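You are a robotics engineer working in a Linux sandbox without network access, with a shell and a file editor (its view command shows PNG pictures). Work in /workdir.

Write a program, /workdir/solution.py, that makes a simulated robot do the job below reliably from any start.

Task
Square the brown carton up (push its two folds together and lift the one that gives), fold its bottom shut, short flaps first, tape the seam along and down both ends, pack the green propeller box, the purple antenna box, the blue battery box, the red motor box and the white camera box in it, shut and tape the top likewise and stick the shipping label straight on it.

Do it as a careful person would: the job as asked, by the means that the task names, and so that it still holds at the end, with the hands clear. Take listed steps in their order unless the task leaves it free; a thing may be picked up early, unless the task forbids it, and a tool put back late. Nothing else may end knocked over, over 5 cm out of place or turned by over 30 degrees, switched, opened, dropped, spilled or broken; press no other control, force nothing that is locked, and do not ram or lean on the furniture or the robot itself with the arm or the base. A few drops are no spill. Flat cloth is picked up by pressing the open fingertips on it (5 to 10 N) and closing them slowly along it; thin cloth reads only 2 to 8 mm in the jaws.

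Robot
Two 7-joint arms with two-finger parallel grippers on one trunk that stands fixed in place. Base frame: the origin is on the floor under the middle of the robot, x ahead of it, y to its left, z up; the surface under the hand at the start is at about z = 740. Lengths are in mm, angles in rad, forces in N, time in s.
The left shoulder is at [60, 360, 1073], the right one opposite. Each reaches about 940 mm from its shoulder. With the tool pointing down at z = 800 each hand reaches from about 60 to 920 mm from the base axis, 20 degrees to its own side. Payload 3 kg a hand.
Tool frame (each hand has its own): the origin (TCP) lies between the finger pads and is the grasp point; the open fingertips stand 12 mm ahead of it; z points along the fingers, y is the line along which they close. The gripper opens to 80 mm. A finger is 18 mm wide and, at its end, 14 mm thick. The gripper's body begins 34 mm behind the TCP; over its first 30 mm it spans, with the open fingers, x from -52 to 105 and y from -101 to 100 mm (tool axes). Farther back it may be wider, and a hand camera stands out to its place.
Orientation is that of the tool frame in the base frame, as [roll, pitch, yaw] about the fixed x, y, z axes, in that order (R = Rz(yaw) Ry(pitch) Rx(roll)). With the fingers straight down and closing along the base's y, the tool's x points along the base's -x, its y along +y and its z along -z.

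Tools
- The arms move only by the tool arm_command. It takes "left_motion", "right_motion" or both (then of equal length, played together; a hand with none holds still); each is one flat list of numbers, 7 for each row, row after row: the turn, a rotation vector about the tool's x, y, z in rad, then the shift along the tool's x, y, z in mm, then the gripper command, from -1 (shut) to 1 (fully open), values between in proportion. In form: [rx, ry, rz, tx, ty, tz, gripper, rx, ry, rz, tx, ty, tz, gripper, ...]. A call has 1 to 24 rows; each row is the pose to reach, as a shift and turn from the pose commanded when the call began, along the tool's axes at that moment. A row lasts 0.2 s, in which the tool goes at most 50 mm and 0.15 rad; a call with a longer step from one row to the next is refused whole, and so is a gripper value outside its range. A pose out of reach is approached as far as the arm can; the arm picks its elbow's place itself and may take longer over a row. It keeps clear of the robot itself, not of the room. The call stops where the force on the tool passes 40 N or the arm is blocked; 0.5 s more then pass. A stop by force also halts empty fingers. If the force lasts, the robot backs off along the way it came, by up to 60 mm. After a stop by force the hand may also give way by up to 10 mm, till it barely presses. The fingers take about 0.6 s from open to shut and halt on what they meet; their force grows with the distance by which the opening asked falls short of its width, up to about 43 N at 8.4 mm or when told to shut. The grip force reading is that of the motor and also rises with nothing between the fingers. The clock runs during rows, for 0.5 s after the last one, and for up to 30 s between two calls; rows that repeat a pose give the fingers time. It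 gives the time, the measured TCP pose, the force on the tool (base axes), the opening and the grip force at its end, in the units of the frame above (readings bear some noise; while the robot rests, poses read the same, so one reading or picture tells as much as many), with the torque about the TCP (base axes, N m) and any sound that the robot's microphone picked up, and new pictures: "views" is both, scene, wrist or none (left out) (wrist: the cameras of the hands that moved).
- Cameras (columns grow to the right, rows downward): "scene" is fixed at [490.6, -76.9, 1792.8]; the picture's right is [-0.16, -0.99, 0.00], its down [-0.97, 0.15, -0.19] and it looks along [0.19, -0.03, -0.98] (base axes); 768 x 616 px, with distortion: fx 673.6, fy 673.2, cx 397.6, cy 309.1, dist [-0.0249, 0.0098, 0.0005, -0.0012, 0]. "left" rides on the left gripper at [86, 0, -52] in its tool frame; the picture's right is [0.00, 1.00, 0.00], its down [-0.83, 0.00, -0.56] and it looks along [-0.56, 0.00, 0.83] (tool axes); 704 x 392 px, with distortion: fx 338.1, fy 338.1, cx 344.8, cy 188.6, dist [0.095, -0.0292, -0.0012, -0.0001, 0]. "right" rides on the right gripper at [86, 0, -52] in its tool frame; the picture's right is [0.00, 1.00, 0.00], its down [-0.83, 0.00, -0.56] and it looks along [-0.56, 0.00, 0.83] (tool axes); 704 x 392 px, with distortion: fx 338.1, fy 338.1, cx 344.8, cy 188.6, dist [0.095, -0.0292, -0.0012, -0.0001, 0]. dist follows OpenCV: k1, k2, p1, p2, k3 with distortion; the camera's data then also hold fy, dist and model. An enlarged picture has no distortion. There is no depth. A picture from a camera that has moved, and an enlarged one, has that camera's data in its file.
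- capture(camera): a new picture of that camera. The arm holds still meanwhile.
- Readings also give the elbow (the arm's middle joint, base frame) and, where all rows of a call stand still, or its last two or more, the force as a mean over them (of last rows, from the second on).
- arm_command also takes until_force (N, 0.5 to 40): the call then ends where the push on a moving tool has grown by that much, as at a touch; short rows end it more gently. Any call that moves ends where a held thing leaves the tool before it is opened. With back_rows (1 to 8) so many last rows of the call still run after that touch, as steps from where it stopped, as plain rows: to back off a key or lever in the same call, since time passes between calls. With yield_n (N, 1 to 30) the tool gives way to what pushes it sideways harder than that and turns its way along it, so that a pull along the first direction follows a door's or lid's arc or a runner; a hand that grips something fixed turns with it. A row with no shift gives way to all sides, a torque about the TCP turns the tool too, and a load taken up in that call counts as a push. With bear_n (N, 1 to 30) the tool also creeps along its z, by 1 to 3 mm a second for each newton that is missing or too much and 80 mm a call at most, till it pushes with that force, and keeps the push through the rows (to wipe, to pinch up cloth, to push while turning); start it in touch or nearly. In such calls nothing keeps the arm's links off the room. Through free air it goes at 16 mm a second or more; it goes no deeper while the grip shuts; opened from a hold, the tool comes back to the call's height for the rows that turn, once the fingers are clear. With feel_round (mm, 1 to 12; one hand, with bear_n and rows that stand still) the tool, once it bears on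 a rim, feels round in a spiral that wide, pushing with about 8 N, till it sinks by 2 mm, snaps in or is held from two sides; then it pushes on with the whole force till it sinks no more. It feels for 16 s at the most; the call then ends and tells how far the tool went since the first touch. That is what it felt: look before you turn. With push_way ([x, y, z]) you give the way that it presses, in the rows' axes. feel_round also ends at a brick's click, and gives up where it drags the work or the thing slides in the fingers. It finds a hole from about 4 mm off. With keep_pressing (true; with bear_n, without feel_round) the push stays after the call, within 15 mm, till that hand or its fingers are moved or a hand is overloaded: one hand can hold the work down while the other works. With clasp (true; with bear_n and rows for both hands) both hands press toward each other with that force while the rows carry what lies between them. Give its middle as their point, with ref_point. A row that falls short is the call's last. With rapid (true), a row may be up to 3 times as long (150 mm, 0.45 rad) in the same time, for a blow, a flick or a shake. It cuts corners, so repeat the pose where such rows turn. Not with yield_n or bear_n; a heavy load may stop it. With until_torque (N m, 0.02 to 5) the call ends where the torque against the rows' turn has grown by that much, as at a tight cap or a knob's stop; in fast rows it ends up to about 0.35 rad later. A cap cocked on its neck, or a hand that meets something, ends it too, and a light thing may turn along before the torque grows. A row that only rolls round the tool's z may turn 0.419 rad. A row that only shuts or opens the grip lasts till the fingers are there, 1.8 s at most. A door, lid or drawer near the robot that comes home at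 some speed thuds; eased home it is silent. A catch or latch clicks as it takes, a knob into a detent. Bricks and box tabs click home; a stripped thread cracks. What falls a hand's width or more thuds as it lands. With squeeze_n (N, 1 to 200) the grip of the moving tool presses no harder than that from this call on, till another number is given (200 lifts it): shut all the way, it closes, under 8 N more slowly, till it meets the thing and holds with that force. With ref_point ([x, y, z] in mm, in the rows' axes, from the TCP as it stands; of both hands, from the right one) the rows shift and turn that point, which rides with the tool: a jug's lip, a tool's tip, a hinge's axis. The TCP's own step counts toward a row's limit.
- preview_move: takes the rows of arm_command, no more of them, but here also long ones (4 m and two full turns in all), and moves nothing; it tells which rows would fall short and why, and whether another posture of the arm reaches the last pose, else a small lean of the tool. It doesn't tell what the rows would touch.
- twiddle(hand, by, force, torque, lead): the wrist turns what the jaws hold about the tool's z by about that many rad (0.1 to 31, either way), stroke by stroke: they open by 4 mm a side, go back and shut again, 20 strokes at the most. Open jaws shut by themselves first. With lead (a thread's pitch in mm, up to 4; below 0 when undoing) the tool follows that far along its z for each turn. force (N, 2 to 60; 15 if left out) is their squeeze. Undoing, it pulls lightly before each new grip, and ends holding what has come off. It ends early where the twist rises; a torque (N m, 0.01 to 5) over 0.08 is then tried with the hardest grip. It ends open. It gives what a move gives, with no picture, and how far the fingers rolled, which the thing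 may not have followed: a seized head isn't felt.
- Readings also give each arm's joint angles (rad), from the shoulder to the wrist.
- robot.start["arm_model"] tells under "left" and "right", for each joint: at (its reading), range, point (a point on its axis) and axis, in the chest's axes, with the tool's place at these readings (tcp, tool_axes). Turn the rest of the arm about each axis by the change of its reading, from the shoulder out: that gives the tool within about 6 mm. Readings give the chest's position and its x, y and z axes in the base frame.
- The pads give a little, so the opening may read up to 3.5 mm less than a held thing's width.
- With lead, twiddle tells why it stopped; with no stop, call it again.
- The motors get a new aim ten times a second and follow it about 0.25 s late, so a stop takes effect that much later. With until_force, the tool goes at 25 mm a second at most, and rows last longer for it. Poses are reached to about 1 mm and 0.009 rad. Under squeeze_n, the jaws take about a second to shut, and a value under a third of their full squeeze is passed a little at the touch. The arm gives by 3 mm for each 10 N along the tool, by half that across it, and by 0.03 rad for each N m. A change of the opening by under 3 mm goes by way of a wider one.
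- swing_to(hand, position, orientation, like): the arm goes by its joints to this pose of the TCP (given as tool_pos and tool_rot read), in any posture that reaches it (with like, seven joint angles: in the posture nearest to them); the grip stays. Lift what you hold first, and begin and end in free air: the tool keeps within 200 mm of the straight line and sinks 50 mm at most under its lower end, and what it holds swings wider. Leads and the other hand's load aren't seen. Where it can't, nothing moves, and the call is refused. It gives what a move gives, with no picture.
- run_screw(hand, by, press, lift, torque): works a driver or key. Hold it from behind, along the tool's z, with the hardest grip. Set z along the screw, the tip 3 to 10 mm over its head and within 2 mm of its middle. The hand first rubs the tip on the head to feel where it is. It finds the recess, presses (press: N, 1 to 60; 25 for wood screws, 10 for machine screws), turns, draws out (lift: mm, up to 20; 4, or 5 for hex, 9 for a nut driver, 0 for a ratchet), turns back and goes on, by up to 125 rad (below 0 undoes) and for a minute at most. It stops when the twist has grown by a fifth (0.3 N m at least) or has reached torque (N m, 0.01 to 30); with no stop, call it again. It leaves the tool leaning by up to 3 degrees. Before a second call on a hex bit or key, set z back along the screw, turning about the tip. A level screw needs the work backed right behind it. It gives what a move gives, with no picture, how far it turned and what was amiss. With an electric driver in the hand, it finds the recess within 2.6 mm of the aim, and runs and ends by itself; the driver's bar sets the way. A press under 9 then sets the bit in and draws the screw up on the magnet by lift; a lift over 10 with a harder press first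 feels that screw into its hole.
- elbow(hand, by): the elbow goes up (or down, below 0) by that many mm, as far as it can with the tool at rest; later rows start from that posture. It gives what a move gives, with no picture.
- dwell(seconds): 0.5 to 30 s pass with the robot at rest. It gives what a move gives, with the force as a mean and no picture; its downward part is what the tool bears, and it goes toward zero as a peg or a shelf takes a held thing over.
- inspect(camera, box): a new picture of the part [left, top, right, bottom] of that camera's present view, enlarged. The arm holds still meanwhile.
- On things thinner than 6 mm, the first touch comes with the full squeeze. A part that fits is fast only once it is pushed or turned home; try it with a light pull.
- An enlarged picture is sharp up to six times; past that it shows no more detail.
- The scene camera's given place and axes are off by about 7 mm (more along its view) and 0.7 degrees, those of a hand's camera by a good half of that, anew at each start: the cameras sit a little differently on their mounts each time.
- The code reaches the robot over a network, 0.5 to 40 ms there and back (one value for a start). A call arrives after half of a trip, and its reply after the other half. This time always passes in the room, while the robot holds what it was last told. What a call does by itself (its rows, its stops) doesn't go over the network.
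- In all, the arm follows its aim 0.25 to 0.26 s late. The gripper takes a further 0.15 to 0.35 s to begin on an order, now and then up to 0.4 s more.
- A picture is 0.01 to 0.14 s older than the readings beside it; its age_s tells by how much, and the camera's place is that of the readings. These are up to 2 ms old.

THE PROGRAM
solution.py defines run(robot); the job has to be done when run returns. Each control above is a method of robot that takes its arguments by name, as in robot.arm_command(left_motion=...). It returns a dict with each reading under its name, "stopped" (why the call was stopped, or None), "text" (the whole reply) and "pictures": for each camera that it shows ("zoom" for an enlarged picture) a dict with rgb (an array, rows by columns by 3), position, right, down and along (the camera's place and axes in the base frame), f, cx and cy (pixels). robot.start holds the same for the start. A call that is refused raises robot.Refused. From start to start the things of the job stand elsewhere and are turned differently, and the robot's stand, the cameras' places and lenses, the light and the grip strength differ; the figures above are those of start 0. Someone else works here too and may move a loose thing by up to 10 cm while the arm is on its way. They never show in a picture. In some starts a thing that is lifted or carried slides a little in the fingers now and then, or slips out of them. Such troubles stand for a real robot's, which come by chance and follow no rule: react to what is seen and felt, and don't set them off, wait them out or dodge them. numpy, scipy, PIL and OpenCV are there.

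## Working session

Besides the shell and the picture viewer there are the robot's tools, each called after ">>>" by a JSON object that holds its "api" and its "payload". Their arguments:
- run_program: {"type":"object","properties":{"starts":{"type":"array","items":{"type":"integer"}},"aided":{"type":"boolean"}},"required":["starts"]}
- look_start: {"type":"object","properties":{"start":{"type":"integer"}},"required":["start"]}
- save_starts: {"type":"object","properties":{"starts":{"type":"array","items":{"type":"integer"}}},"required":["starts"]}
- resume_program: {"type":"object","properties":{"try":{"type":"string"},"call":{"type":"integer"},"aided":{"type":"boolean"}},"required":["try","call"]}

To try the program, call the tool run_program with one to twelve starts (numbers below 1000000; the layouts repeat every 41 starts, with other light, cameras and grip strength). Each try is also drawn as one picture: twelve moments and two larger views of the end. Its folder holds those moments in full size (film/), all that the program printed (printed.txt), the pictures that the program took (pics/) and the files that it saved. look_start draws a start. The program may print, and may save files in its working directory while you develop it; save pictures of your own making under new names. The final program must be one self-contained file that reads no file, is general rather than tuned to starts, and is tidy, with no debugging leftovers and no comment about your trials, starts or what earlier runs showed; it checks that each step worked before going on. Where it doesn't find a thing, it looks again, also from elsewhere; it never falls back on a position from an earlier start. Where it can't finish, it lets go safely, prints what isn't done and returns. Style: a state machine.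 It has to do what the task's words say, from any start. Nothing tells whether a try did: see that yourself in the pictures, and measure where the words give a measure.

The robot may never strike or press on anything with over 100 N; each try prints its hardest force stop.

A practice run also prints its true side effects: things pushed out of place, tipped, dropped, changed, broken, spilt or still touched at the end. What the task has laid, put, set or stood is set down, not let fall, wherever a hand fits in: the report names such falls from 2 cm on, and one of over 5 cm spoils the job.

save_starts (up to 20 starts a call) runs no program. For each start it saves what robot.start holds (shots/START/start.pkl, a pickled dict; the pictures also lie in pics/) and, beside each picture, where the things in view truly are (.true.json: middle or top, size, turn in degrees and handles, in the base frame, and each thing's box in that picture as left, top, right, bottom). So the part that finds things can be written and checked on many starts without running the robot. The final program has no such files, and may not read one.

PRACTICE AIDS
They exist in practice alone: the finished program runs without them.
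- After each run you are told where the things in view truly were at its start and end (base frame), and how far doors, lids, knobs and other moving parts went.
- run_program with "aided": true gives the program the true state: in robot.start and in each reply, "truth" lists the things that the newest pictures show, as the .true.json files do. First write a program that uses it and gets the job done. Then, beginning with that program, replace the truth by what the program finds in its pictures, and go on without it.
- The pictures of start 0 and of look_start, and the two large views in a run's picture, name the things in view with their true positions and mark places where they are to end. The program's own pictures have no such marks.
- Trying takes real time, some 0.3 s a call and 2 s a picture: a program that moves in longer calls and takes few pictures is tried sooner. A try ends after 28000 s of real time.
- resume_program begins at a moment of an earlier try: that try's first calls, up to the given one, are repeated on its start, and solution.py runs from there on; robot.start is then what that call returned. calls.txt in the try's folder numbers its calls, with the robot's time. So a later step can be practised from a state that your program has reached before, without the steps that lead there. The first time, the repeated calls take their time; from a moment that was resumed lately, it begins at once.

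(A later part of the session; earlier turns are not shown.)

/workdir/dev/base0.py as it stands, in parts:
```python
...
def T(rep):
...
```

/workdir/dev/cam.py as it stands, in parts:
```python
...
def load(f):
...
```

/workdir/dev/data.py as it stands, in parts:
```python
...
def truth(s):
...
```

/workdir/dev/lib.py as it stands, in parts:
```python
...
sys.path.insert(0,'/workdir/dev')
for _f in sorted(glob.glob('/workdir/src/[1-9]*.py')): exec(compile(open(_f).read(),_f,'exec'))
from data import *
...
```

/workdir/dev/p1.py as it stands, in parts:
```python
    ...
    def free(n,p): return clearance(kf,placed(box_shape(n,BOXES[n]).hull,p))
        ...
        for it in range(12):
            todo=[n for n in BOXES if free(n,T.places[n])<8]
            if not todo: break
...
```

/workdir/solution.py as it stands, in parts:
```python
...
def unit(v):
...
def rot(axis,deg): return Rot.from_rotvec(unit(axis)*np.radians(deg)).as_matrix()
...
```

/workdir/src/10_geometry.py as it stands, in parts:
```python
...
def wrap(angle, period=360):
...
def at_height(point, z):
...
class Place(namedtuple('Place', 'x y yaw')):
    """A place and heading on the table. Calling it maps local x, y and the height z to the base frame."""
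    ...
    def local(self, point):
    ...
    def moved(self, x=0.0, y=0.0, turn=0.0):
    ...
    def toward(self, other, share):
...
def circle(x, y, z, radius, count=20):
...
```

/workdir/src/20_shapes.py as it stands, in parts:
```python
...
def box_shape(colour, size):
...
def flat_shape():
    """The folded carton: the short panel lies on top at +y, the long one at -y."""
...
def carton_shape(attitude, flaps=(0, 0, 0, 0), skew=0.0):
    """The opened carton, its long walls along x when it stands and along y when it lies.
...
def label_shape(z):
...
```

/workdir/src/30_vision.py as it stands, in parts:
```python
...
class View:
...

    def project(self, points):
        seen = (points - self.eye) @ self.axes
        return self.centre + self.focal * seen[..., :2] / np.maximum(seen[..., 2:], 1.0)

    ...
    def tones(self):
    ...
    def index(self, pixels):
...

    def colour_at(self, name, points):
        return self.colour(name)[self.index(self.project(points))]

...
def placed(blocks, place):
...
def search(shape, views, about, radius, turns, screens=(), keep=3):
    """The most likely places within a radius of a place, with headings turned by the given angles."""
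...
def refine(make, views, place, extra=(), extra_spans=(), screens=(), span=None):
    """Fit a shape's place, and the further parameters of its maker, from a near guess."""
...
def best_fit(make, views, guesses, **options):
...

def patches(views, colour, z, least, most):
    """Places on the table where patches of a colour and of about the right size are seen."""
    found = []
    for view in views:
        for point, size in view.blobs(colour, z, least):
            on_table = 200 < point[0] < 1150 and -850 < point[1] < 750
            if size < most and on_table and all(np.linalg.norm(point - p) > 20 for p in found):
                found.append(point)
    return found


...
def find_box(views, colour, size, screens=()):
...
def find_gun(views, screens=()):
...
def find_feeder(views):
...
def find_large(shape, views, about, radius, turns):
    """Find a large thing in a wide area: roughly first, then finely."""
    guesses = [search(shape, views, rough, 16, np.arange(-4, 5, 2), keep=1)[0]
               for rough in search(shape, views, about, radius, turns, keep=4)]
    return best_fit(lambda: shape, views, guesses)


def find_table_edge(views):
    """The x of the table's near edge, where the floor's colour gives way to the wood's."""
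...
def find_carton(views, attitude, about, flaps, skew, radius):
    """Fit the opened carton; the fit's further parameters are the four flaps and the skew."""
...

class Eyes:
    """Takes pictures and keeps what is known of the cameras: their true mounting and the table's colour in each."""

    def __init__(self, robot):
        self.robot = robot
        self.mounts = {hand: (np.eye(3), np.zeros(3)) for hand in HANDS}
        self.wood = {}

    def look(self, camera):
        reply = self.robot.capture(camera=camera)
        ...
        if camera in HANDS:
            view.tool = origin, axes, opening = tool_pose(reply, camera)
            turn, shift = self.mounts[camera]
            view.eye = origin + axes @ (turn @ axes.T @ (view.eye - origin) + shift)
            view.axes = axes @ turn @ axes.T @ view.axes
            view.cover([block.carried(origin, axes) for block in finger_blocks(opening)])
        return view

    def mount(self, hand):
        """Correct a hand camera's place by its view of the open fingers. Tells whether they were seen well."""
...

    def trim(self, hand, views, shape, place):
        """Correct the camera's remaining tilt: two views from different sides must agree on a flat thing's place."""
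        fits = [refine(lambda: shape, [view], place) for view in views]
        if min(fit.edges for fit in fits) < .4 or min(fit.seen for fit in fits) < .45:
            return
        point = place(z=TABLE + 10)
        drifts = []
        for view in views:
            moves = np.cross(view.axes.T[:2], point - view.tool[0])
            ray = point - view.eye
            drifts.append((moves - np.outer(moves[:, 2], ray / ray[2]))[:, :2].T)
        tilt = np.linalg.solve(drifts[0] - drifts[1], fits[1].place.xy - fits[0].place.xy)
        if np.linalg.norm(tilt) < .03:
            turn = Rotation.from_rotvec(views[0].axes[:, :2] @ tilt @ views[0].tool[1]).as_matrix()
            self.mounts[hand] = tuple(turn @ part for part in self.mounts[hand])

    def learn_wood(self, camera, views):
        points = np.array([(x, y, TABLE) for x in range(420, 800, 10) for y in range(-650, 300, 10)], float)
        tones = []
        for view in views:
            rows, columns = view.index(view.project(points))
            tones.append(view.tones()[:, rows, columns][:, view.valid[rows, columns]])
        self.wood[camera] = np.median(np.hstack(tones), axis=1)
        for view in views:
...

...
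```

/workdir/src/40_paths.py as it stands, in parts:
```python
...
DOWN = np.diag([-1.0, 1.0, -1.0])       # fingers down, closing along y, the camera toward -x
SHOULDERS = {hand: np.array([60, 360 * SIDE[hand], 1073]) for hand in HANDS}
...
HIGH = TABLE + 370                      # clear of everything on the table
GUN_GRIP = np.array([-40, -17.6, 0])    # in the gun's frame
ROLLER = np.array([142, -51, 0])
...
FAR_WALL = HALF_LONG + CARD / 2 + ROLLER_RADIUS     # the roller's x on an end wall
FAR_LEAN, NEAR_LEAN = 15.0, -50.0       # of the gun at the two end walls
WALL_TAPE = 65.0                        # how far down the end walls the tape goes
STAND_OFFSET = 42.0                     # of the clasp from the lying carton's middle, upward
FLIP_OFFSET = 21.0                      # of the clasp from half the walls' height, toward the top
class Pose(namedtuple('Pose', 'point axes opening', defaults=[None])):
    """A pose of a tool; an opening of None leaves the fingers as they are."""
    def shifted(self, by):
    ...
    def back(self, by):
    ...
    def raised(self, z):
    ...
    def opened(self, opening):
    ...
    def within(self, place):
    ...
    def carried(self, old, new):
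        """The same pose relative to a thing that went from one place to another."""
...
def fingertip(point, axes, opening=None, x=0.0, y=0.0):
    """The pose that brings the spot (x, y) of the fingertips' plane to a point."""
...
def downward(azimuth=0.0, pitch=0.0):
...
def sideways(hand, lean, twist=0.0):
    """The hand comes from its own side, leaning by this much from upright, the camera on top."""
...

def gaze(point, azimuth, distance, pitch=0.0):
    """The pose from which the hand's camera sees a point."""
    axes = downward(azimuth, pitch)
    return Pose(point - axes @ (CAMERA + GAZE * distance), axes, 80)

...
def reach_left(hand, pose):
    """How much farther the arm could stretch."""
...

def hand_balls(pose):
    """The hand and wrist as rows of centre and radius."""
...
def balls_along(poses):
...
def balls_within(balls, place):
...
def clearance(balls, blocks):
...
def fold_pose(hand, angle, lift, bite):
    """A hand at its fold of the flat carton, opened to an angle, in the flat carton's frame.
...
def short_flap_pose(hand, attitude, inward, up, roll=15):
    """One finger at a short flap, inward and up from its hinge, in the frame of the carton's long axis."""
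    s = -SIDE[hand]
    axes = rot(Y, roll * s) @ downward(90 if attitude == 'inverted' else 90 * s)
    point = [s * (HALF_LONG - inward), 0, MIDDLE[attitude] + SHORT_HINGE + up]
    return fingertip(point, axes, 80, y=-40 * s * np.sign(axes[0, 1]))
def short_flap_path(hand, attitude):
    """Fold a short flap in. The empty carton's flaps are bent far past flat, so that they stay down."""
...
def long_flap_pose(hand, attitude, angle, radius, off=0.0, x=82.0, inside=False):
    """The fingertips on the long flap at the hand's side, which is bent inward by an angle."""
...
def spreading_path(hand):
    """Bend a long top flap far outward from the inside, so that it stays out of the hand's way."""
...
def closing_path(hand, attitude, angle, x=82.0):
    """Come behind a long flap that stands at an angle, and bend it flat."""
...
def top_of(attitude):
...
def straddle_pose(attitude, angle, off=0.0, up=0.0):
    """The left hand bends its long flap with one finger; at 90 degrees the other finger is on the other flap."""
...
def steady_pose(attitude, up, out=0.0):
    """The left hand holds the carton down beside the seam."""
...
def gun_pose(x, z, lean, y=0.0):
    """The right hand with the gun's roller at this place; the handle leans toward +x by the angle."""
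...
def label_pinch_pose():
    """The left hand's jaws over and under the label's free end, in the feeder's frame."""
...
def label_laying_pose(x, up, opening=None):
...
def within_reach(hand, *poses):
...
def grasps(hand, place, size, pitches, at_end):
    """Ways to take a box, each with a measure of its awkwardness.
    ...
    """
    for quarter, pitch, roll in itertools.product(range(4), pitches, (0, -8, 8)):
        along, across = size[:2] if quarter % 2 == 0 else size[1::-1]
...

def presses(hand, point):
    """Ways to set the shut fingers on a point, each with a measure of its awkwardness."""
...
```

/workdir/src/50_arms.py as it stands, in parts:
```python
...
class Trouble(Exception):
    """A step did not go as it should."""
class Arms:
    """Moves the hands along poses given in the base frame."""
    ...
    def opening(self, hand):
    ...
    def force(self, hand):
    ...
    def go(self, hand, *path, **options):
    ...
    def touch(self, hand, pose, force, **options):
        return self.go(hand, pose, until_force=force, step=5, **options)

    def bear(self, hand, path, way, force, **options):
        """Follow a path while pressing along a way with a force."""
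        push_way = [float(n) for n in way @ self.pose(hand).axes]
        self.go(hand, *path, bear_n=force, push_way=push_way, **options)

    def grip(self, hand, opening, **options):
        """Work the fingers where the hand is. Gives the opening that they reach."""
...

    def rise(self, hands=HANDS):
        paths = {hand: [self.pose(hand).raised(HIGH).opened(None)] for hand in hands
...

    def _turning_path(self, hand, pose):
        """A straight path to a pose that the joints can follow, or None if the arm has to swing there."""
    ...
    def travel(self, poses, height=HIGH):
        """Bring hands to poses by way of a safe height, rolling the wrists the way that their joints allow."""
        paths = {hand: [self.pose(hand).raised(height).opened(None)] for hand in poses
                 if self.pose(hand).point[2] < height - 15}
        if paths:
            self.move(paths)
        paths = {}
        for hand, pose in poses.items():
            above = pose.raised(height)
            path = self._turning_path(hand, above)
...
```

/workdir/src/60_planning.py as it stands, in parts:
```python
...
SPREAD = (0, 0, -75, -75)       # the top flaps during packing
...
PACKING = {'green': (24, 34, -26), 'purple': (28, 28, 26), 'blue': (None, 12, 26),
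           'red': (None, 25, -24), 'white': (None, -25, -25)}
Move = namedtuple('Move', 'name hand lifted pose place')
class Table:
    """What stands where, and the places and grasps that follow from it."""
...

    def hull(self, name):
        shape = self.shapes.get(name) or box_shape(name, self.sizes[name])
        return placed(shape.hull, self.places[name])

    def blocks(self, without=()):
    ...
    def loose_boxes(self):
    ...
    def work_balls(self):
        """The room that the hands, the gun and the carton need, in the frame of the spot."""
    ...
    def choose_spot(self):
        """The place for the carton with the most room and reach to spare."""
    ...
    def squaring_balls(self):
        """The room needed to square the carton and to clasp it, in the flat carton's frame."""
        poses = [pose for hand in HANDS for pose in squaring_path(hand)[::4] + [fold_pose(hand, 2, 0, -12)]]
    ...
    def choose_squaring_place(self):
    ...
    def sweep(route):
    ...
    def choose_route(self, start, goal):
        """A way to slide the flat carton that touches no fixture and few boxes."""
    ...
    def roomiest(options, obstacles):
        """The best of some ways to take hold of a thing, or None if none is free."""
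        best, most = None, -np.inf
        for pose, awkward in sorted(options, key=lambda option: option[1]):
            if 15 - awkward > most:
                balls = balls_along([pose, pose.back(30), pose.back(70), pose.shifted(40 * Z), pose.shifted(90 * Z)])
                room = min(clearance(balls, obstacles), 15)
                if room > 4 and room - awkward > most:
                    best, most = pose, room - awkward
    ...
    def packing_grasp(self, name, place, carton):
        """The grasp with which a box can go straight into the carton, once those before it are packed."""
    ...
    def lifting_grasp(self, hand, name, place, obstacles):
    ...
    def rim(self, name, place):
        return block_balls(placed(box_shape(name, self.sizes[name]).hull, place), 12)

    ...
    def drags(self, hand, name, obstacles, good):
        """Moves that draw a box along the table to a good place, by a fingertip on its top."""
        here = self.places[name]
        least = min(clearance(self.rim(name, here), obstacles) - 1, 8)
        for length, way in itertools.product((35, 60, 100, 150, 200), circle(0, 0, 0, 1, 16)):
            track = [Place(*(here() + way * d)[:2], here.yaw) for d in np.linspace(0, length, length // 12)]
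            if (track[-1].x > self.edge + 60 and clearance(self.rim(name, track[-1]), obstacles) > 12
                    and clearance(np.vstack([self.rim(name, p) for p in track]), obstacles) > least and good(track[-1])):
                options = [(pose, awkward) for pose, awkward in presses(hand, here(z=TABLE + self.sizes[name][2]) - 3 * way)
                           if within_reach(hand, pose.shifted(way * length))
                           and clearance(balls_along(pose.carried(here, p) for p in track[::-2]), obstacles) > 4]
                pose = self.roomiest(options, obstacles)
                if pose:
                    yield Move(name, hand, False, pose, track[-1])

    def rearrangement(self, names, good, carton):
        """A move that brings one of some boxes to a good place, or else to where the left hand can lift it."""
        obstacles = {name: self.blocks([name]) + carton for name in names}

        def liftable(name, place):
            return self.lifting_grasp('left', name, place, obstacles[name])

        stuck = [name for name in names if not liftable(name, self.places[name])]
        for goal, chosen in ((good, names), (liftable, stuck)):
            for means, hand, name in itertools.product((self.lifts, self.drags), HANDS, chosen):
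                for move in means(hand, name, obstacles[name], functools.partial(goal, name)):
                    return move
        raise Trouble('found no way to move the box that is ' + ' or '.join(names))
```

```bash
cd /workdir; export OMP_NUM_THREADS=1; cat > dev/p5.py <<'E'
exec(open('/workdir/dev/lib.py').read())
LAY=pickle.load(open('/workdir/dev/lay.pkl','rb'))
for s,n,spot,gone in((6,'purple',Place(502,-200,30),['green','red']),(20,'green',Place(550,-185,20),['red']),(32,'purple',Place(550,-185,20),['green','white'])):
    L=LAY[s]; T=Table(); T.edge=L['edge']; T.spot=spot
    for k in (*T.shapes,*BOXES):
        if k not in gone: T.places[k]=Place(*L[k])
    print(s,{k:np.round(v).tolist() for k,v in T.places.items()})
    obs=T.blocks([n])+placed(carton_shape('upright',SPREAD).blocks,T.spot); here=T.places[n]
    print('rim',clearance(T.rim(n,here),obs))
    for h in HANDS:
        P=list(presses(h,here(z=TABLE+BOXES[n][2])))
        print(h,'lift',T.lifting_grasp(h,n,here,obs) is not None,'presses',len(P),T.roomiest(P,obs) is not None, sorted([round(clearance(balls_along([p,p.back(30)]),obs)) for p,a in P])[-5:])
        print([ (np.round(m.place.xy-here.xy).tolist(),T.lifting_grasp('left',n,m.place,obs) is not None) for m in T.drags(h,n,obs,lambda p:True)])
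E
python dev/p5.py
```

```text
6 {'gun': [668.0, -648.0, 12.0], 'feeder': [854.0, -23.0, -1.0], 'board': [915.0, -342.0, -3.0], 'shirts': [735.0, 254.0, 0.0], 'purple': [767.0, 82.0, 186.0], 'blue': [721.0, -19.0, -16.0], 'white': [615.0, 46.0, 14.0]}
rim 38.607907093415335
left lift False presses 30 True [3, 3, 3, 3, 8]
[([32.0, 13.0], False), ([25.0, 25.0], False), ([-25.0, 25.0], False), ([-32.0, 13.0], False), ([-35.0, 0.0], False), ([-32.0, -13.0], False), ([-55.0, 23.0], False), ([-60.0, 0.0], False), ([-55.0, -23.0], False)]
right lift False presses 13 False [-10, -3, -3, -3, -3]
[]
20 {'gun': [758.0, -499.0, 4.0], 'feeder': [873.0, 104.0, 7.0], 'board': [953.0, -203.0, -2.0], 'shirts': [785.0, 348.0, 0.0], 'green': [804.0, 122.0, -88.0], 'purple': [680.0, 88.0, 7.0], 'blue': [771.0, 11.0, -2.0], 'white': [669.0, 180.0, 261.0]}
rim 18.339132634388335
left lift False presses 28 True [10, 10, 10, 10, 13]
[([-35.0, 0.0], False), ([-32.0, -13.0], False), ([-25.0, -25.0], False)]
right lift False presses 0 False []
[]
32 {'gun': [785.0, -558.0, 13.0], 'feeder': [899.0, 79.0, 19.0], 'board': [970.0, -256.0, -0.0], 'shirts': [785.0, 354.0, 0.0], 'purple': [889.0, -97.0, 217.0], 'blue': [791.0, -4.0, 146.0], 'red': [660.0, 40.0, 202.0]}
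rim 36.28489774352463
left lift False presses 0 False []
[]
right lift False presses 3 False [-17, -10, -10]
[]
```

```bash
cd /workdir; python - <<'E'
p='src/40_paths.py'; s=open(p).read()
i=s.index('def presses(')
s=s[:i]+'''def presses(hand, place, size):
    """Ways to set the shut fingers on a box, each with a measure of its awkwardness."""
    ends = (0, 12 - size[0] / 2, size[0] / 2 - 12)
    for x, azimuth, pitch in itertools.product(ends, range(-180, 180, 30), (0, -20, 20, -32, 32, 45)):
        pose = fingertip(place(x, 0, TABLE + size[2]), downward(azimuth, pitch), 4, -9 * np.sign(pitch))
        if within_reach(hand, pose, pose.back(70)):
            yield pose, abs(x) / 2 + abs(pitch) / 6 + abs(wrap(azimuth + 90 * SIDE[hand])) / 60
'''
open(p,'w').write(s)
p='src/60_planning.py'; s=open(p).read()
s=s.replace("""        best, most = None, -np.inf
        for pose, awkward in sorted(options, key=lambda option: option[1]):
            if 15 - awkward > most:
                balls = balls_along([pose, pose.back(30), pose.back(70), pose.shifted(40 * Z), pose.shifted(90 * Z)])
                room = min(clearance(balls, obstacles), 15)
""","""        best, most = None, -np.inf
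        for pose, awkward in sorted(options, key=lambda option: option[1]):
            if 15 - awkward > most:
                balls = balls_along([pose, pose.back(30), pose.back(70), pose.shifted(40 * Z), pose.shifted(90 * Z)])
                room = min(clearance(balls, obstacles), np.min(balls[:, 2] - balls[:, 3]) - TABLE, 15)
""")
a=s.index("        least = min(clearance(self.rim"); b=s.index("    def rearrangement(")
s=s[:a]+'''        least = min(clearance(self.rim(name, here), obstacles) - 1, 8)
        options = [option for option in presses(hand, here, self.sizes[name]) if self.roomiest([option], obstacles)]
        for length, way in itertools.product((35, 60, 100, 150, 200) if options else (), circle(0, 0, 0, 1, 16)):
            track = [Place(*(here() + way * d)[:2], here.yaw) for d in np.linspace(length, 0, length // 12)]
            if (track[0].x > self.edge + 60 and clearance(self.rim(name, track[0]), obstacles) > 12
                    and clearance(np.vstack([self.rim(name, p) for p in track]), obstacles) > least and good(track[0])):
                for pose, _ in sorted(options, key=lambda option: option[1]):
                    path = [pose.carried(here, place) for place in track]
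                    if within_reach(hand, path[0]) and clearance(balls_along(path[::2]), obstacles) > 4:
                        yield Move(name, hand, False, pose.shifted(-3 * way), track[0])

    def rearrangement(self, names, good, carton):
        """A move that brings one of some boxes to a good place.

        Failing that, it brings one to where the left hand can lift it, or else takes a neighbour away.
        """
        obstacles = {name: self.blocks([name]) + carton for name in self.loose_boxes()}

        def liftable(name, place):
            return self.lifting_grasp('left', name, place, obstacles[name])

        def gap(place):
            return min(place.gap(self.places[name]) for name in names)

        def aside(name, place):
            return gap(place) > 190 and good(name, place)

        stuck = [name for name in names if not liftable(name, self.places[name])]
        neighbours = [name for name in obstacles if 0 < gap(self.places[name]) < 170]
        neighbours.sort(key=lambda name: gap(self.places[name]))
        for goal, chosen in ((good, names), (liftable, stuck), (aside, neighbours)):
            for means, hand, name in itertools.product((self.lifts, self.drags), HANDS, chosen):
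                for move in means(hand, name, obstacles[name], functools.partial(goal, name)):
                    return move
        raise Trouble('found no way to move the box that is ' + ' or '.join(names))

    def far_boxes(self):
        return [name for name in self.loose_boxes()
                if not any(grasps('left', self.places[name], self.sizes[name], (0, 15, -15), False))]
'''
open(p,'w').write(s)
p='dev/p1.py'; s=open(p).read()
s=s.replace("if free(n,T.places[n])<8]","if free(n,T.places[n])<8 or n in T.far_boxes()]").replace("range(4)","range(6)")
open(p,'w').write(s)
E
export OMP_NUM_THREADS=1; (timeout 560 python dev/p1.py $(seq 0 20) > dev/o1.txt 2>&1 &  timeout 560 python dev/p1.py $(seq 21 40) > dev/o2.txt 2>&1; wait); cat dev/o1.txt dev/o2.txt | sed 's/spot.*route//'
```

```text
0 d 98 1  2 77 rL | gD wL 6s
1 d 100 -99  4 14 wL | gL pD bL 9s
2 d 0 -5  2 119 | pD bL 8s
3 d 0 -50  2 68 bL rL | 8s
4 d 0 95  4 11 rL | 5s
5 d 138 43  2 32 | gL bL 8s
6 d 100 -99  2 136 rL gLr | bL pD 19s
7 d 100 1  4 41 | bL 5s
8 d 0 0  4 120 rL | gL pD 11s
9 d 50 -50  4 10 gL | pD 9s
10 d 50 51  2 70 | 4s
11 d 50 -49  2 5 wL | pD 6s
12 d 100 -55  2 22 pL | gL 10s
13 d 150 45  2 -7 rL | pD 6s
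14 d 50 0  4 122 pL rL wL | 13s
15 d 50 -49  4 -7 bL rL | 10s
16 d 0 2  2 36 bL | gD pD wD 10s
17 d 50 51  2 85 gL | bD 6s
18 d 50 -49  4 -8 bL rL | gD pD 12s
19 d 50 -55  2 8 gL rL | pD pL bD 13s
20 d 150 -5  2 18 rL | bL pL gD 17s
21 d 0 0  4 3 bL rL wL | gL pD 10s
22 d 39 47  2 35 gL | pL bD rL 9s
23 d 50 0  2 5 bL wL | gL pD rL 12s
24 d 50 1  2 10 rL wL | gL 9s
25 d 50 95  4 35 wL | gL pL 5s
26 d 0 1  2 62 | pD 6s
27 d 100 0  2 -0 bL rL | 6s
28 d 50 45  4 4 | gL wD 6s
29 d 119 61  2 90 | pL 4s
30 d 100 -50  2 16 | pD 6s
31 d 33 58  4 7 rL | gL bD 11s
32 d 150 1  2 9 wLr bL pDr | pL 11s
33 d 0 0  2 37 rL | gD 8s
34 d 100 -50  2 54 bL | pL 9s
35 d 0 101  4 42 | gL bL 7s
36 d 0 -100  2 52 | gD bD rD wL 10s
37 d 0 0  4 1 rL wL | bL 7s
38 d 0 45  4 10 bL | pD 7s
39 d 50 -55  2 45 rLr | bL 7s
40 d 100 100  4 44 wL | 7s
```

```bash
cd /workdir; python - <<'E'
p='src/40_paths.py'; s=open(p).read()
s=s.replace("""    s = -SIDE[hand]
    axes = rot(Y, roll * s) @ downward(90 if attitude == 'inverted' else 90 * s)
""","""    s, azimuth = (SIDE[hand], -90) if attitude == 'inverted' else (-SIDE[hand], -90 * SIDE[hand])
    axes = rot(Y, roll * s) @ downward(azimuth)
""")
s=s.replace('''def gaze(point, azimuth, distance, pitch=0.0):
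    """The pose from which the hand's camera sees a point."""
    axes = downward(azimuth, pitch)
    return''','''def gaze(point, axes, distance):
    """The pose from which the hand's camera sees a point."""
    return''')
s=s.replace('''def hand_balls(pose):''','''def drawn_in(hand, pose):
    """The pose, shifted toward the shoulder as far as needed to reach it."""
    while reach_left(hand, pose) < 15:
        pose = pose.shifted(10 * unit(at_height(SHOULDERS[hand] - pose.point, 0)))
    return pose


def hand_balls(pose):''')
open(p,'w').write(s)

p='src/50_arms.py'; s=open(p).read()
s=s.replace("above = pose.raised(height)","above = drawn_in(hand, pose.raised(height))")
a=s.index("    def rise("); b=s.index("    def _turning_path")
s=s[:a]+'''    def rise(self, hands, height):
        paths = {hand: [drawn_in(hand, self.pose(hand).raised(height).opened(None))] for hand in hands
                 if self.pose(hand).point[2] < height - 15}
        if paths:
            self.move(paths)

'''+s[b:]
s=s.replace("""        paths = {hand: [self.pose(hand).raised(height).opened(None)] for hand in poses
                 if self.pose(hand).point[2] < height - 15}
        if paths:
            self.move(paths)
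        paths = {}
""","""        self.rise(poses, height)
        paths = {}
""")
s=s.replace("""        return self.go(hand, pose, until_force=force, step=5, **options)
""","""        return self.go(hand, pose, until_force=force, step=3, loaded=True, **options)
""")
s=s.replace("""        self.go(hand, *path, bear_n=force, push_way=push_way, **options)
""","""        self.go(hand, *path, bear_n=force, push_way=push_way, **options)
""")
open(p,'w').write(s)

p='src/30_vision.py'; s=open(p).read()
a=s.index("    def trim("); b=s.index("    def learn_wood")
s=s[:a]+'''    def trim(self, hand, views, shape, place):
        """Correct the camera's remaining tilt, in these views too: the last two must agree on a flat thing's place."""
        fits = [refine(lambda: shape, [view], place) for view in views[-2:]]
        if min(fit.edges for fit in fits) < .4 or min(fit.seen for fit in fits) < .45:
            return
        point = place(z=TABLE + 10)
        drifts = []
        for view in views[-2:]:
            moves = np.cross(view.axes.T[:2], point - view.tool[0])
            ray = point - view.eye
            drifts.append((moves - np.outer(moves[:, 2], ray / ray[2]))[:, :2].T)
        tilt = np.linalg.solve(drifts[0] - drifts[1], fits[1].place.xy - fits[0].place.xy)
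        if np.linalg.norm(tilt) < .03:
            turn = Rotation.from_rotvec(views[0].axes[:, :2] @ tilt @ views[0].tool[1]).as_matrix()
            self.mounts[hand] = tuple(turn @ part for part in self.mounts[hand])
            for view in views:
                view.remount(turn, np.zeros(3))

'''+s[b:]
s=s.replace("""            turn, shift = self.mounts[camera]
            view.eye = origin + axes @ (turn @ axes.T @ (view.eye - origin) + shift)
            view.axes = axes @ turn @ axes.T @ view.axes
""","""            view.remount(*self.mounts[camera])
""")
s=s.replace('''    def project(self, points):''','''    def remount(self, turn, shift):
        """Turn and shift the camera in the frame of its tool."""
        origin, axes, _ = self.tool
        self.eye = origin + axes @ (turn @ axes.T @ (self.eye - origin) + shift)
        self.axes = axes @ turn @ axes.T @ self.axes

    def project(self, points):''')
s=s.replace('''def patches(views''','''def find_near(shape, views, place, screens=()):
    return refine(lambda: shape, views, search(shape, views, place, 16, np.arange(-6, 7, 3), screens, keep=1)[0],
                  screens=screens)


def patches(views''')
s=s.replace('''    guesses = [search(shape, views, rough, 16, np.arange(-4, 5, 2), keep=1)[0]
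               for rough in search(shape, views, about, radius, turns, keep=4)]
    return best_fit(lambda: shape, views, guesses)
''','''    return max((find_near(shape, views, rough) for rough in search(shape, views, about, radius, turns, keep=4)),
               key=merit)
''')
s=s.replace('''class Eyes:''','''def area_inside(view, colour, place):
    """How many square mm of a colour lie in the upright carton."""
    floor = np.array([(x, y, TABLE + 45) for x in range(-96, 97, 4) for y in range(-68, 69, 4)], float)
    return 16 * np.sum(view.colour_at(colour, place.all(floor)) > .5)


def tape_cover(view, place, points):
    """The share of these points on the carton's middle plane whose colour differs from the card's on both sides."""
    middle, *sides = (view.tones()[:2, *view.index(view.project(place.all(points + y * Y)))] for y in (0, -42, 42))
    return np.mean(np.min([np.linalg.norm(middle - side, axis=0) for side in sides], axis=0) > .1)


class Eyes:''')
s=s.replace("view.tones()[:2, *view.index(view.project(place.all(points + y * Y)))] for y in (0, -42, 42))","view.tones_at(place.all(points + y * Y))[:2] for y in (0, -42, 42))")
s=s.replace('''    def colour_at(self''','''    def tones_at(self, points):
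        rows, columns = self.index(self.project(points))
        return self.tones()[:, rows, columns]

    def colour_at(self''')
s=s.replace('''        tones = []
        for view in views:
            rows, columns = view.index(view.project(points))
            tones.append(view.tones()[:, rows, columns][:, view.valid[rows, columns]])
''','''        tones = [view.tones_at(points)[:, view.valid[view.index(view.project(points))]] for view in views]
''')
open(p,'w').write(s)
E
cat > src/70_job.py <<'E'

# ---------------------------------------------------------------- the job

SURVEY = [{hand: Pose(np.array([540, y, HIGH + 20]), rot(X, 8 * SIDE[hand]) @ downward(-90 * SIDE[hand]), 80)
           for hand, y in zip(HANDS, ys)} for ys in ((400, -630), (130, -330))]
REST = {hand: Pose(np.array([440, -120 + 460 * SIDE[hand], HIGH]), downward(-60 * SIDE[hand]), 80) for hand in HANDS}
FACE = {'inverted': 'bottom', 'upright': 'top'}
STEPS = ['square the carton', 'shut the bottom', 'tape the bottom', *(f'pack the {name} box' for name in BOXES),
         'shut the top', 'tape the top', 'stick the label']
RESUME = {'slide': 'clear', 'square': 'assess', 'stand': 'assess', 'flip': 'assess', 'take_gun': 'fold_longs',
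          'tape': 'fold_longs', 'stick': 'rub'}       # where to go on after trouble, if not with the same state
PATIENCE = {'clear': 20, 'pack': 9, 'slide': 6}       # how often a state may run for one step of the job
Carton = namedtuple('Carton', 'attitude place flaps skew', defaults=[(0, 0, 0, 0), 0.0])


def sure(fit):
    return fit is not None and fit.edges > .4 and fit.colour > .3 and fit.seen > .35


class Job:
    """The state machine: each state is a method that gives the name of the next one."""

    def __init__(self, robot):
        self.robot, self.arms, self.eyes, self.table = robot, Arms(robot), Eyes(robot), Table()
        self.carton = None
        self.squaring_place = self.route = None
        self.loads = {}             # per hand, the pose at which it can set down what it holds
        self.clasping = False
        self.todo = list(STEPS)
        self.visits = Counter()

    def run(self, state='survey'):
        while state:
            self.visits[state, self.todo[0]] += 1
            if self.visits[state, self.todo[0]] > PATIENCE.get(state, 4):
                break
            try:
                state = getattr(self, state)()
            except (Trouble, self.robot.Refused) as trouble:
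                print(f'{state}: {trouble}')
                self.let_go()
                state = RESUME.get(state, state)
        self.let_go()
        print('Not done: ' + ', '.join(self.todo) if self.todo else 'The job is done.')

    def finished(self, step):
        if step in self.todo:
            self.todo.remove(step)

    # ------------------------------------------------------------ looking

    def carton_blocks(self):
        if self.carton.attitude == 'flat':
            return placed(flat_shape().hull, self.carton.place)
        return placed(carton_shape(self.carton.attitude, self.carton.flaps, self.carton.skew).blocks, self.carton.place)

    def travel(self, **poses):
        self.arms.travel(poses, HIGH if self.carton.attitude == 'inverted' else HIGH - 70)

    def pictures_from(self, **poses):
        self.travel(**poses)
        return [self.eyes.look(hand) for hand in poses]

    def watch_pose(self, hand, side_on=None):
        """From the hand's side at the carton, with the wrist turned as it is unless told otherwise."""
        if side_on is None:
            side_on = self.arms.pose(hand).axes[:, 0] @ (SIDE[hand] * Y - Z) < -.5
        axes = sideways(hand, 70) if side_on else downward(-90 * SIDE[hand], -16)
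        middle = {'flat': TABLE, 'lying': TABLE + 80, 'inverted': TABLE + 150, 'upright': TABLE + 90}
        return gaze(self.carton.place(z=middle[self.carton.attitude]), axes, 400)

    def fit_carton(self, views, carton, radius):
        """The carton as these views show it near a guess, and the evidence for it."""
        if carton.attitude == 'flat':
            fit = (find_large(flat_shape(), views, carton.place, radius, np.arange(-180, 180, 6)) if radius
                   else find_near(flat_shape(), views, carton.place))
            return carton._replace(place=fit.place), fit.edges - .1
        fit = find_carton(views, carton.attitude, carton.place, carton.flaps, carton.skew, radius)
        return Carton(carton.attitude, fit.place, fit.extra[:4], fit.extra[4]), fit.edges

    def locate_carton(self, views=None, others=()):
        """Find the carton, which may also be in one of some other states. Looks from elsewhere if need be."""
        for attempt in range(3):
            if attempt or not views:
                views = self.pictures_from(**{hand: self.watch_pose(hand, (None, False, True)[attempt]) for hand in HANDS})
            for radius in (0, 130):
                carton, evidence = max((self.fit_carton(views, guess, radius) for guess in (self.carton, *others)),
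                                       key=lambda found: found[1])
                if evidence > .3:
                    self.carton = carton
                    return views
        raise Trouble('the carton is not to be seen')

    def recognise(self, name, views):
        """Note where these views show a loose thing. Tells whether they do."""
        table, screens = self.table, self.carton_blocks() if self.carton.attitude != 'flat' else ()
        last = table.places.get(name)
        fit = last and find_near(table.shape(name), views, last, screens)
        if not sure(fit) and name in BOXES:
            length, width, height = BOXES[name]
            for size in ((length, width, height), (length, height, width)):
                fit = find_box(views, name, size, screens)
                if sure(fit):
                    table.sizes[name] = size
                    break
        elif not sure(fit):
            fit = find_gun(views, screens) if name == 'gun' else find_feeder(views)
        if sure(fit):
            table.places[name] = fit.place
        return sure(fit)

    def find(self, name, hand):
        """Look for a thing from where the hand is, then from farther off and from other sides."""
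        point = self.table.places[name](z=TABLE) if name in self.table.places else np.array([620, 100, TABLE])
        poses = [drawn_in(hand, gaze(point, downward(azimuth * SIDE[hand]), 460)) for azimuth in (0, -90)]
        if self.recognise(name, [self.eyes.look(hand)]):
            return
        for pose in poses + [poses_of_both[hand] for poses_of_both in SURVEY]:
            if self.recognise(name, self.pictures_from(**{hand: pose})):
                return
        raise Trouble(f'the {name} thing is not to be seen')

    def reach_for(self, name, hand, pose, offset):
        """Bring a hand near its pose at a thing and look again. Gives the corrected pose, or None if the thing has moved."""
        before, near = self.table.places[name], pose.shifted(offset)
        self.travel(**{hand: near})
        self.find(name, hand)
        now = self.table.places[name]
        stayed = now.gap(before) < 10 and abs(wrap(now.yaw - before.yaw)) < 8
        return pose.carried(before, now) if stayed and np.linalg.norm(self.arms.pose(hand).point - near.point) < 25 else None

    # ------------------------------------------------------------ handling

    def rest(self, hand):
        if np.linalg.norm(self.arms.pose(hand).point - REST[hand].point) > 20:
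            self.travel(**{hand: REST[hand]})

    def pick_up(self, hand, pose, width, squeeze):
        self.arms.go(hand, pose.back(35))
        self.arms.go(hand, pose.back(25))
        if self.arms.go(hand, pose, until_force=8, step=5, loaded=True):
            raise Trouble('something is in the way of the fingers')
        if abs(self.arms.grip(hand, 0, squeeze_n=squeeze) + 1.5 - width) > 5:
            raise Trouble(f'the fingers shut to {self.arms.opening(hand):.0f} mm instead of {width} mm')
        self.loads[hand] = pose

    def set_down(self, hand):
        pose = self.loads[hand]
        held = pose.opened(None)
        self.travel(**{hand: held.shifted(35 * Z)})
        self.arms.go(hand, held.shifted(22 * Z))
        self.arms.touch(hand, held.shifted(-8 * Z), 4)
        del self.loads[hand]
        self.arms.grip(hand, pose.opening)
        self.arms.go(hand, self.arms.pose(hand).back(40).opened(None))

    def press_and_slide(self, hand, path, force):
        """Set the fingertips on a thing and take it along."""
        self.arms.go(hand, path[0].shifted(12 * Z))
        if not self.arms.touch(hand, path[0].shifted(-10 * Z), 3):
            raise Trouble('the fingers found nothing to press on')
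        sunk = (self.arms.pose(hand).point - path[0].point) * Z
        self.arms.bear(hand, [pose.shifted(sunk) for pose in path[:1] * 4 + path[1:]], -Z, force, step=12, turn=4)
        self.arms.go(hand, self.arms.pose(hand).shifted(30 * Z).opened(None))

    def rearrange(self, names, good):
        """Make one move that brings some boxes nearer to good places."""
        move = self.table.rearrangement(names, good, self.carton_blocks())
        self.rest('right' if move.hand == 'left' else 'left')
        pose = self.reach_for(move.name, move.hand, move.pose, -70 * move.pose.axes[:, 2])
        if pose is None:
            return
        goal = pose.carried(self.table.places[move.name], move.place)
        if move.lifted:
            self.pick_up(move.hand, pose, pose.opening - 24, 25)
            self.arms.go(move.hand, pose.shifted(60 * Z).opened(None), step=20, loaded=True)
            self.loads[move.hand] = goal
            self.set_down(move.hand)
        else:
            self.press_and_slide(move.hand, [pose, goal], 4)
        self.table.places[move.name] = move.place
        self.arms.go(move.hand, drawn_in(move.hand, goal.back(90).opened(80)))
        self.find(move.name, move.hand)

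    def carry(self, pose_of, half, start, end, lift):
        """Clasp the carton between both hands and set it down anew; start and end are (place, height, twist)."""
        def both(stages, **options):
            self.arms.move({hand: [pose_of(hand, half + gap, z + up, twist).within(place)
                                   for (place, z, twist), gap, up in stages] for hand in HANDS}, **options)

        self.travel(**{hand: pose_of(hand, half + 60, start[1] + 110, start[2]).within(start[0]) for hand in HANDS})
        both([(start, 45, 40), (start, 30, 0)])
        both([(start, 18, 0)])
        both([(start, -4.5, 0)] * 3, step=6, loaded=True)
        if (self.arms.force('left') - self.arms.force('right')) @ start[0].axes[:, 1] < 4:
            raise Trouble('the hands do not hold the carton')
        self.clasping = True
        way = [((start[0].toward(end[0], share), lift, np.interp(share, [0, 1], [start[2], end[2]])), -4.5, 0)
               for share in np.linspace(0, 1, 13)]
        both(way + [(end, -4.5, 8)], step=25, loaded=True)
        both([(end, -4.5, 0)], step=4, loaded=True)
        self.clasping = False
        both([(end, 20, 0), (end, 50, 30)], step=20, loaded=True)

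    def let_go(self):
        """Set down whatever is held, and take both hands clear."""
        arms = self.arms

        def unclasp():
            arms.move({hand: [arms.aim[hand].shifted(-130 * Z)] for hand in HANDS}, until_force=5, step=5, loaded=True)

        def withdraw(hand):
            arms.go(hand, drawn_in(hand, arms.pose(hand).back(25).shifted(10 * Z).opened(None)))

        def unload(hand):
            if hand in self.loads and arms.opening(hand) > 8:
                arms.rise([hand], HIGH + 60 if self.carton.attitude == 'inverted' else HIGH)
                self.set_down(hand)
            self.loads.pop(hand, None)
            arms.grip(hand, max(arms.opening(hand), 12))

        actions = [unclasp] if self.clasping else []
        actions += [functools.partial(action, hand) for action in (withdraw, unload) for hand in HANDS[::-1]]
        self.clasping = False
        for action in actions + [lambda: arms.travel(REST)]:
            try:
                action()
            except (Trouble, self.robot.Refused) as trouble:
                print(f'while letting go: {trouble}')

    # ------------------------------------------------------------ states

    def survey(self):
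        """Calibrate the hands' cameras, find everything and choose where to work."""
        eyes, table = self.eyes, self.table
        mounted = {hand: eyes.mount(hand) for hand in HANDS}
        views = {hand: [] for hand in HANDS}
        for poses in SURVEY:
            self.arms.travel(poses)
            for hand in HANDS:
                mounted[hand] = mounted[hand] or eyes.mount(hand)
                views[hand].append(eyes.look(hand))
        for hand in HANDS:
            eyes.learn_wood(hand, views[hand])
        flat = find_large(flat_shape(), [views['left'][1], *views['right']], Place(620, -220, 0), 250,
                          np.arange(-180, 180, 6)).place
        self.carton = Carton('flat', flat)
        from_sides = self.locate_carton()
        flat = self.carton.place
        from_front = self.pictures_from(**{hand: gaze(flat(z=TABLE) + 135 * SIDE[hand] * Y, downward(), 400)
                                           for hand in HANDS})
        for hand, *pair in zip(HANDS, from_sides, from_front):
            views[hand] += pair
            eyes.trim(hand, views[hand], flat_shape(), flat)
        self.locate_carton(from_sides + from_front)
        overview = views['left'][:2] + views['right'][:2]
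        table.edge = find_table_edge(overview)
        table.places['board'] = find_large(table.shape('board'), [*overview[1:], *from_front], Place(880, -250, 0), 200,
                                           np.arange(-35, 36, 4)).place
        table.places['shirts'] = find_large(table.shape('shirts'), views['left'][:1], Place(700, 350, 0), 200, [0]).place
        for name in ('gun', 'feeder', *BOXES):
            if not self.recognise(name, overview):
                self.rest('left' if name == 'gun' else 'right')
                self.find(name, 'right' if name == 'gun' else 'left')
        table.choose_spot()
        self.squaring_place = table.choose_squaring_place()
        return 'clear'

    def clear(self):
        """Move the boxes out of the room that the work on the carton needs."""
        table = self.table
        self.route = table.choose_route(self.carton.place, self.squaring_place)
        needed = np.vstack([balls_within(np.vstack(table.work_balls()), table.spot), table.sweep(self.route),
                            balls_within(table.squaring_balls(), self.squaring_place)])

        def room(name, place):
            return clearance(needed, placed(table.shape(name).hull, place))

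        names = [name for name in BOXES if room(name, table.places[name]) < 8 or name in table.far_boxes()]
        if names:
            self.rearrange(names, lambda name, place: room(name, place) > 25 and table.packing_grasp(name, place, table.spot))
            return 'clear'
        return 'slide'

    def slide(self):
        """Slide the flat carton to the place where it is squared."""
        before = self.carton.place
        self.locate_carton()
        here = self.carton.place
        if here.gap(before) > 25:
            return 'clear'
        if here.gap(self.squaring_place) < 15 and abs(wrap(here.yaw - self.squaring_place.yaw)) < 7:
            return 'square'
        route = [here._replace(yaw=self.route[0].yaw + wrap(here.yaw - self.route[0].yaw)), *self.route[1:]]
        quarter = 90 * round((45 - (route[0].yaw + route[-1].yaw) / 2) / 90)
        press = fingertip([0, -25, TABLE + 12], downward(quarter), 80)
        path = [press.within(a.toward(b, share)) for a, b in zip(route, route[1:]) for share in np.linspace(0, 1, 5)]
        self.travel(left=REST['left'], right=path[0].shifted(50 * Z))
        self.press_and_slide('right', path, 12)
        self.carton = self.carton._replace(place=route[-1])
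        self.locate_carton()
        self.route = [self.carton.place, self.squaring_place]
        return 'slide'

    def square(self):
        """Push the folds together, lift the one that gives, and bend the carton past square."""
        arms, before = self.arms, self.carton.place
        self.locate_carton(self.pictures_from(**{hand: fold_pose(hand, 2, 0, -10).within(before).shifted(170 * Z).opened(80)
                                                 for hand in HANDS}))
        place = self.carton.place
        if place.gap(before) > 25:
            return 'clear'
        for gap, up in ((14, 20), (10, 4), (7, 0), (5, 0)):
            arms.both(lambda hand: [fold_pose(hand, 2, 0, -gap).shifted(up * Z)], place)
        arms.both(squaring_path, place, step=12, turn=4.5, loaded=True)
        for hand, shifts in (('right', ((0, -30, 0), (0, -50, 20), (0, -100, 50))), ('left', ((0, 25, 0), (0, 60, 100)))):
            arms.go(hand, *(arms.aim[hand].shifted(place.axes @ shift) for shift in shifts), step=6, loaded=True)
        self.carton = Carton('lying', place.moved(0, 62), skew=-11)
        return 'assess'

    def assess(self):
        """See how the carton lies, and go on from there."""
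        spot, place = self.table.spot, self.carton.place
        if 'tape the bottom' in self.todo:
            flat = place if self.carton.attitude == 'flat' else place.moved(0, -62)
            guesses = [Carton('flat', flat), Carton('lying', flat.moved(0, 62), skew=-11)]
            if 'square the carton' not in self.todo:
                guesses = [guesses[1], Carton('inverted', spot.moved(turn=90), skew=10)]
        else:
            guesses = [Carton('inverted', place, (90,) * 4), Carton('upright', spot)]
        self.locate_carton(others=[guess for guess in guesses if guess.attitude != self.carton.attitude])
        attitude = self.carton.attitude
        if attitude != 'flat':
            self.finished('square the carton')
        if attitude == 'inverted':
            return 'fold_shorts' if 'tape the bottom' in self.todo else 'flip'
        return {'flat': 'clear', 'lying': 'stand', 'upright': 'spread'}[attitude]

    def stand(self):
        """Stand the carton on the spot, bottom up and crosswise."""
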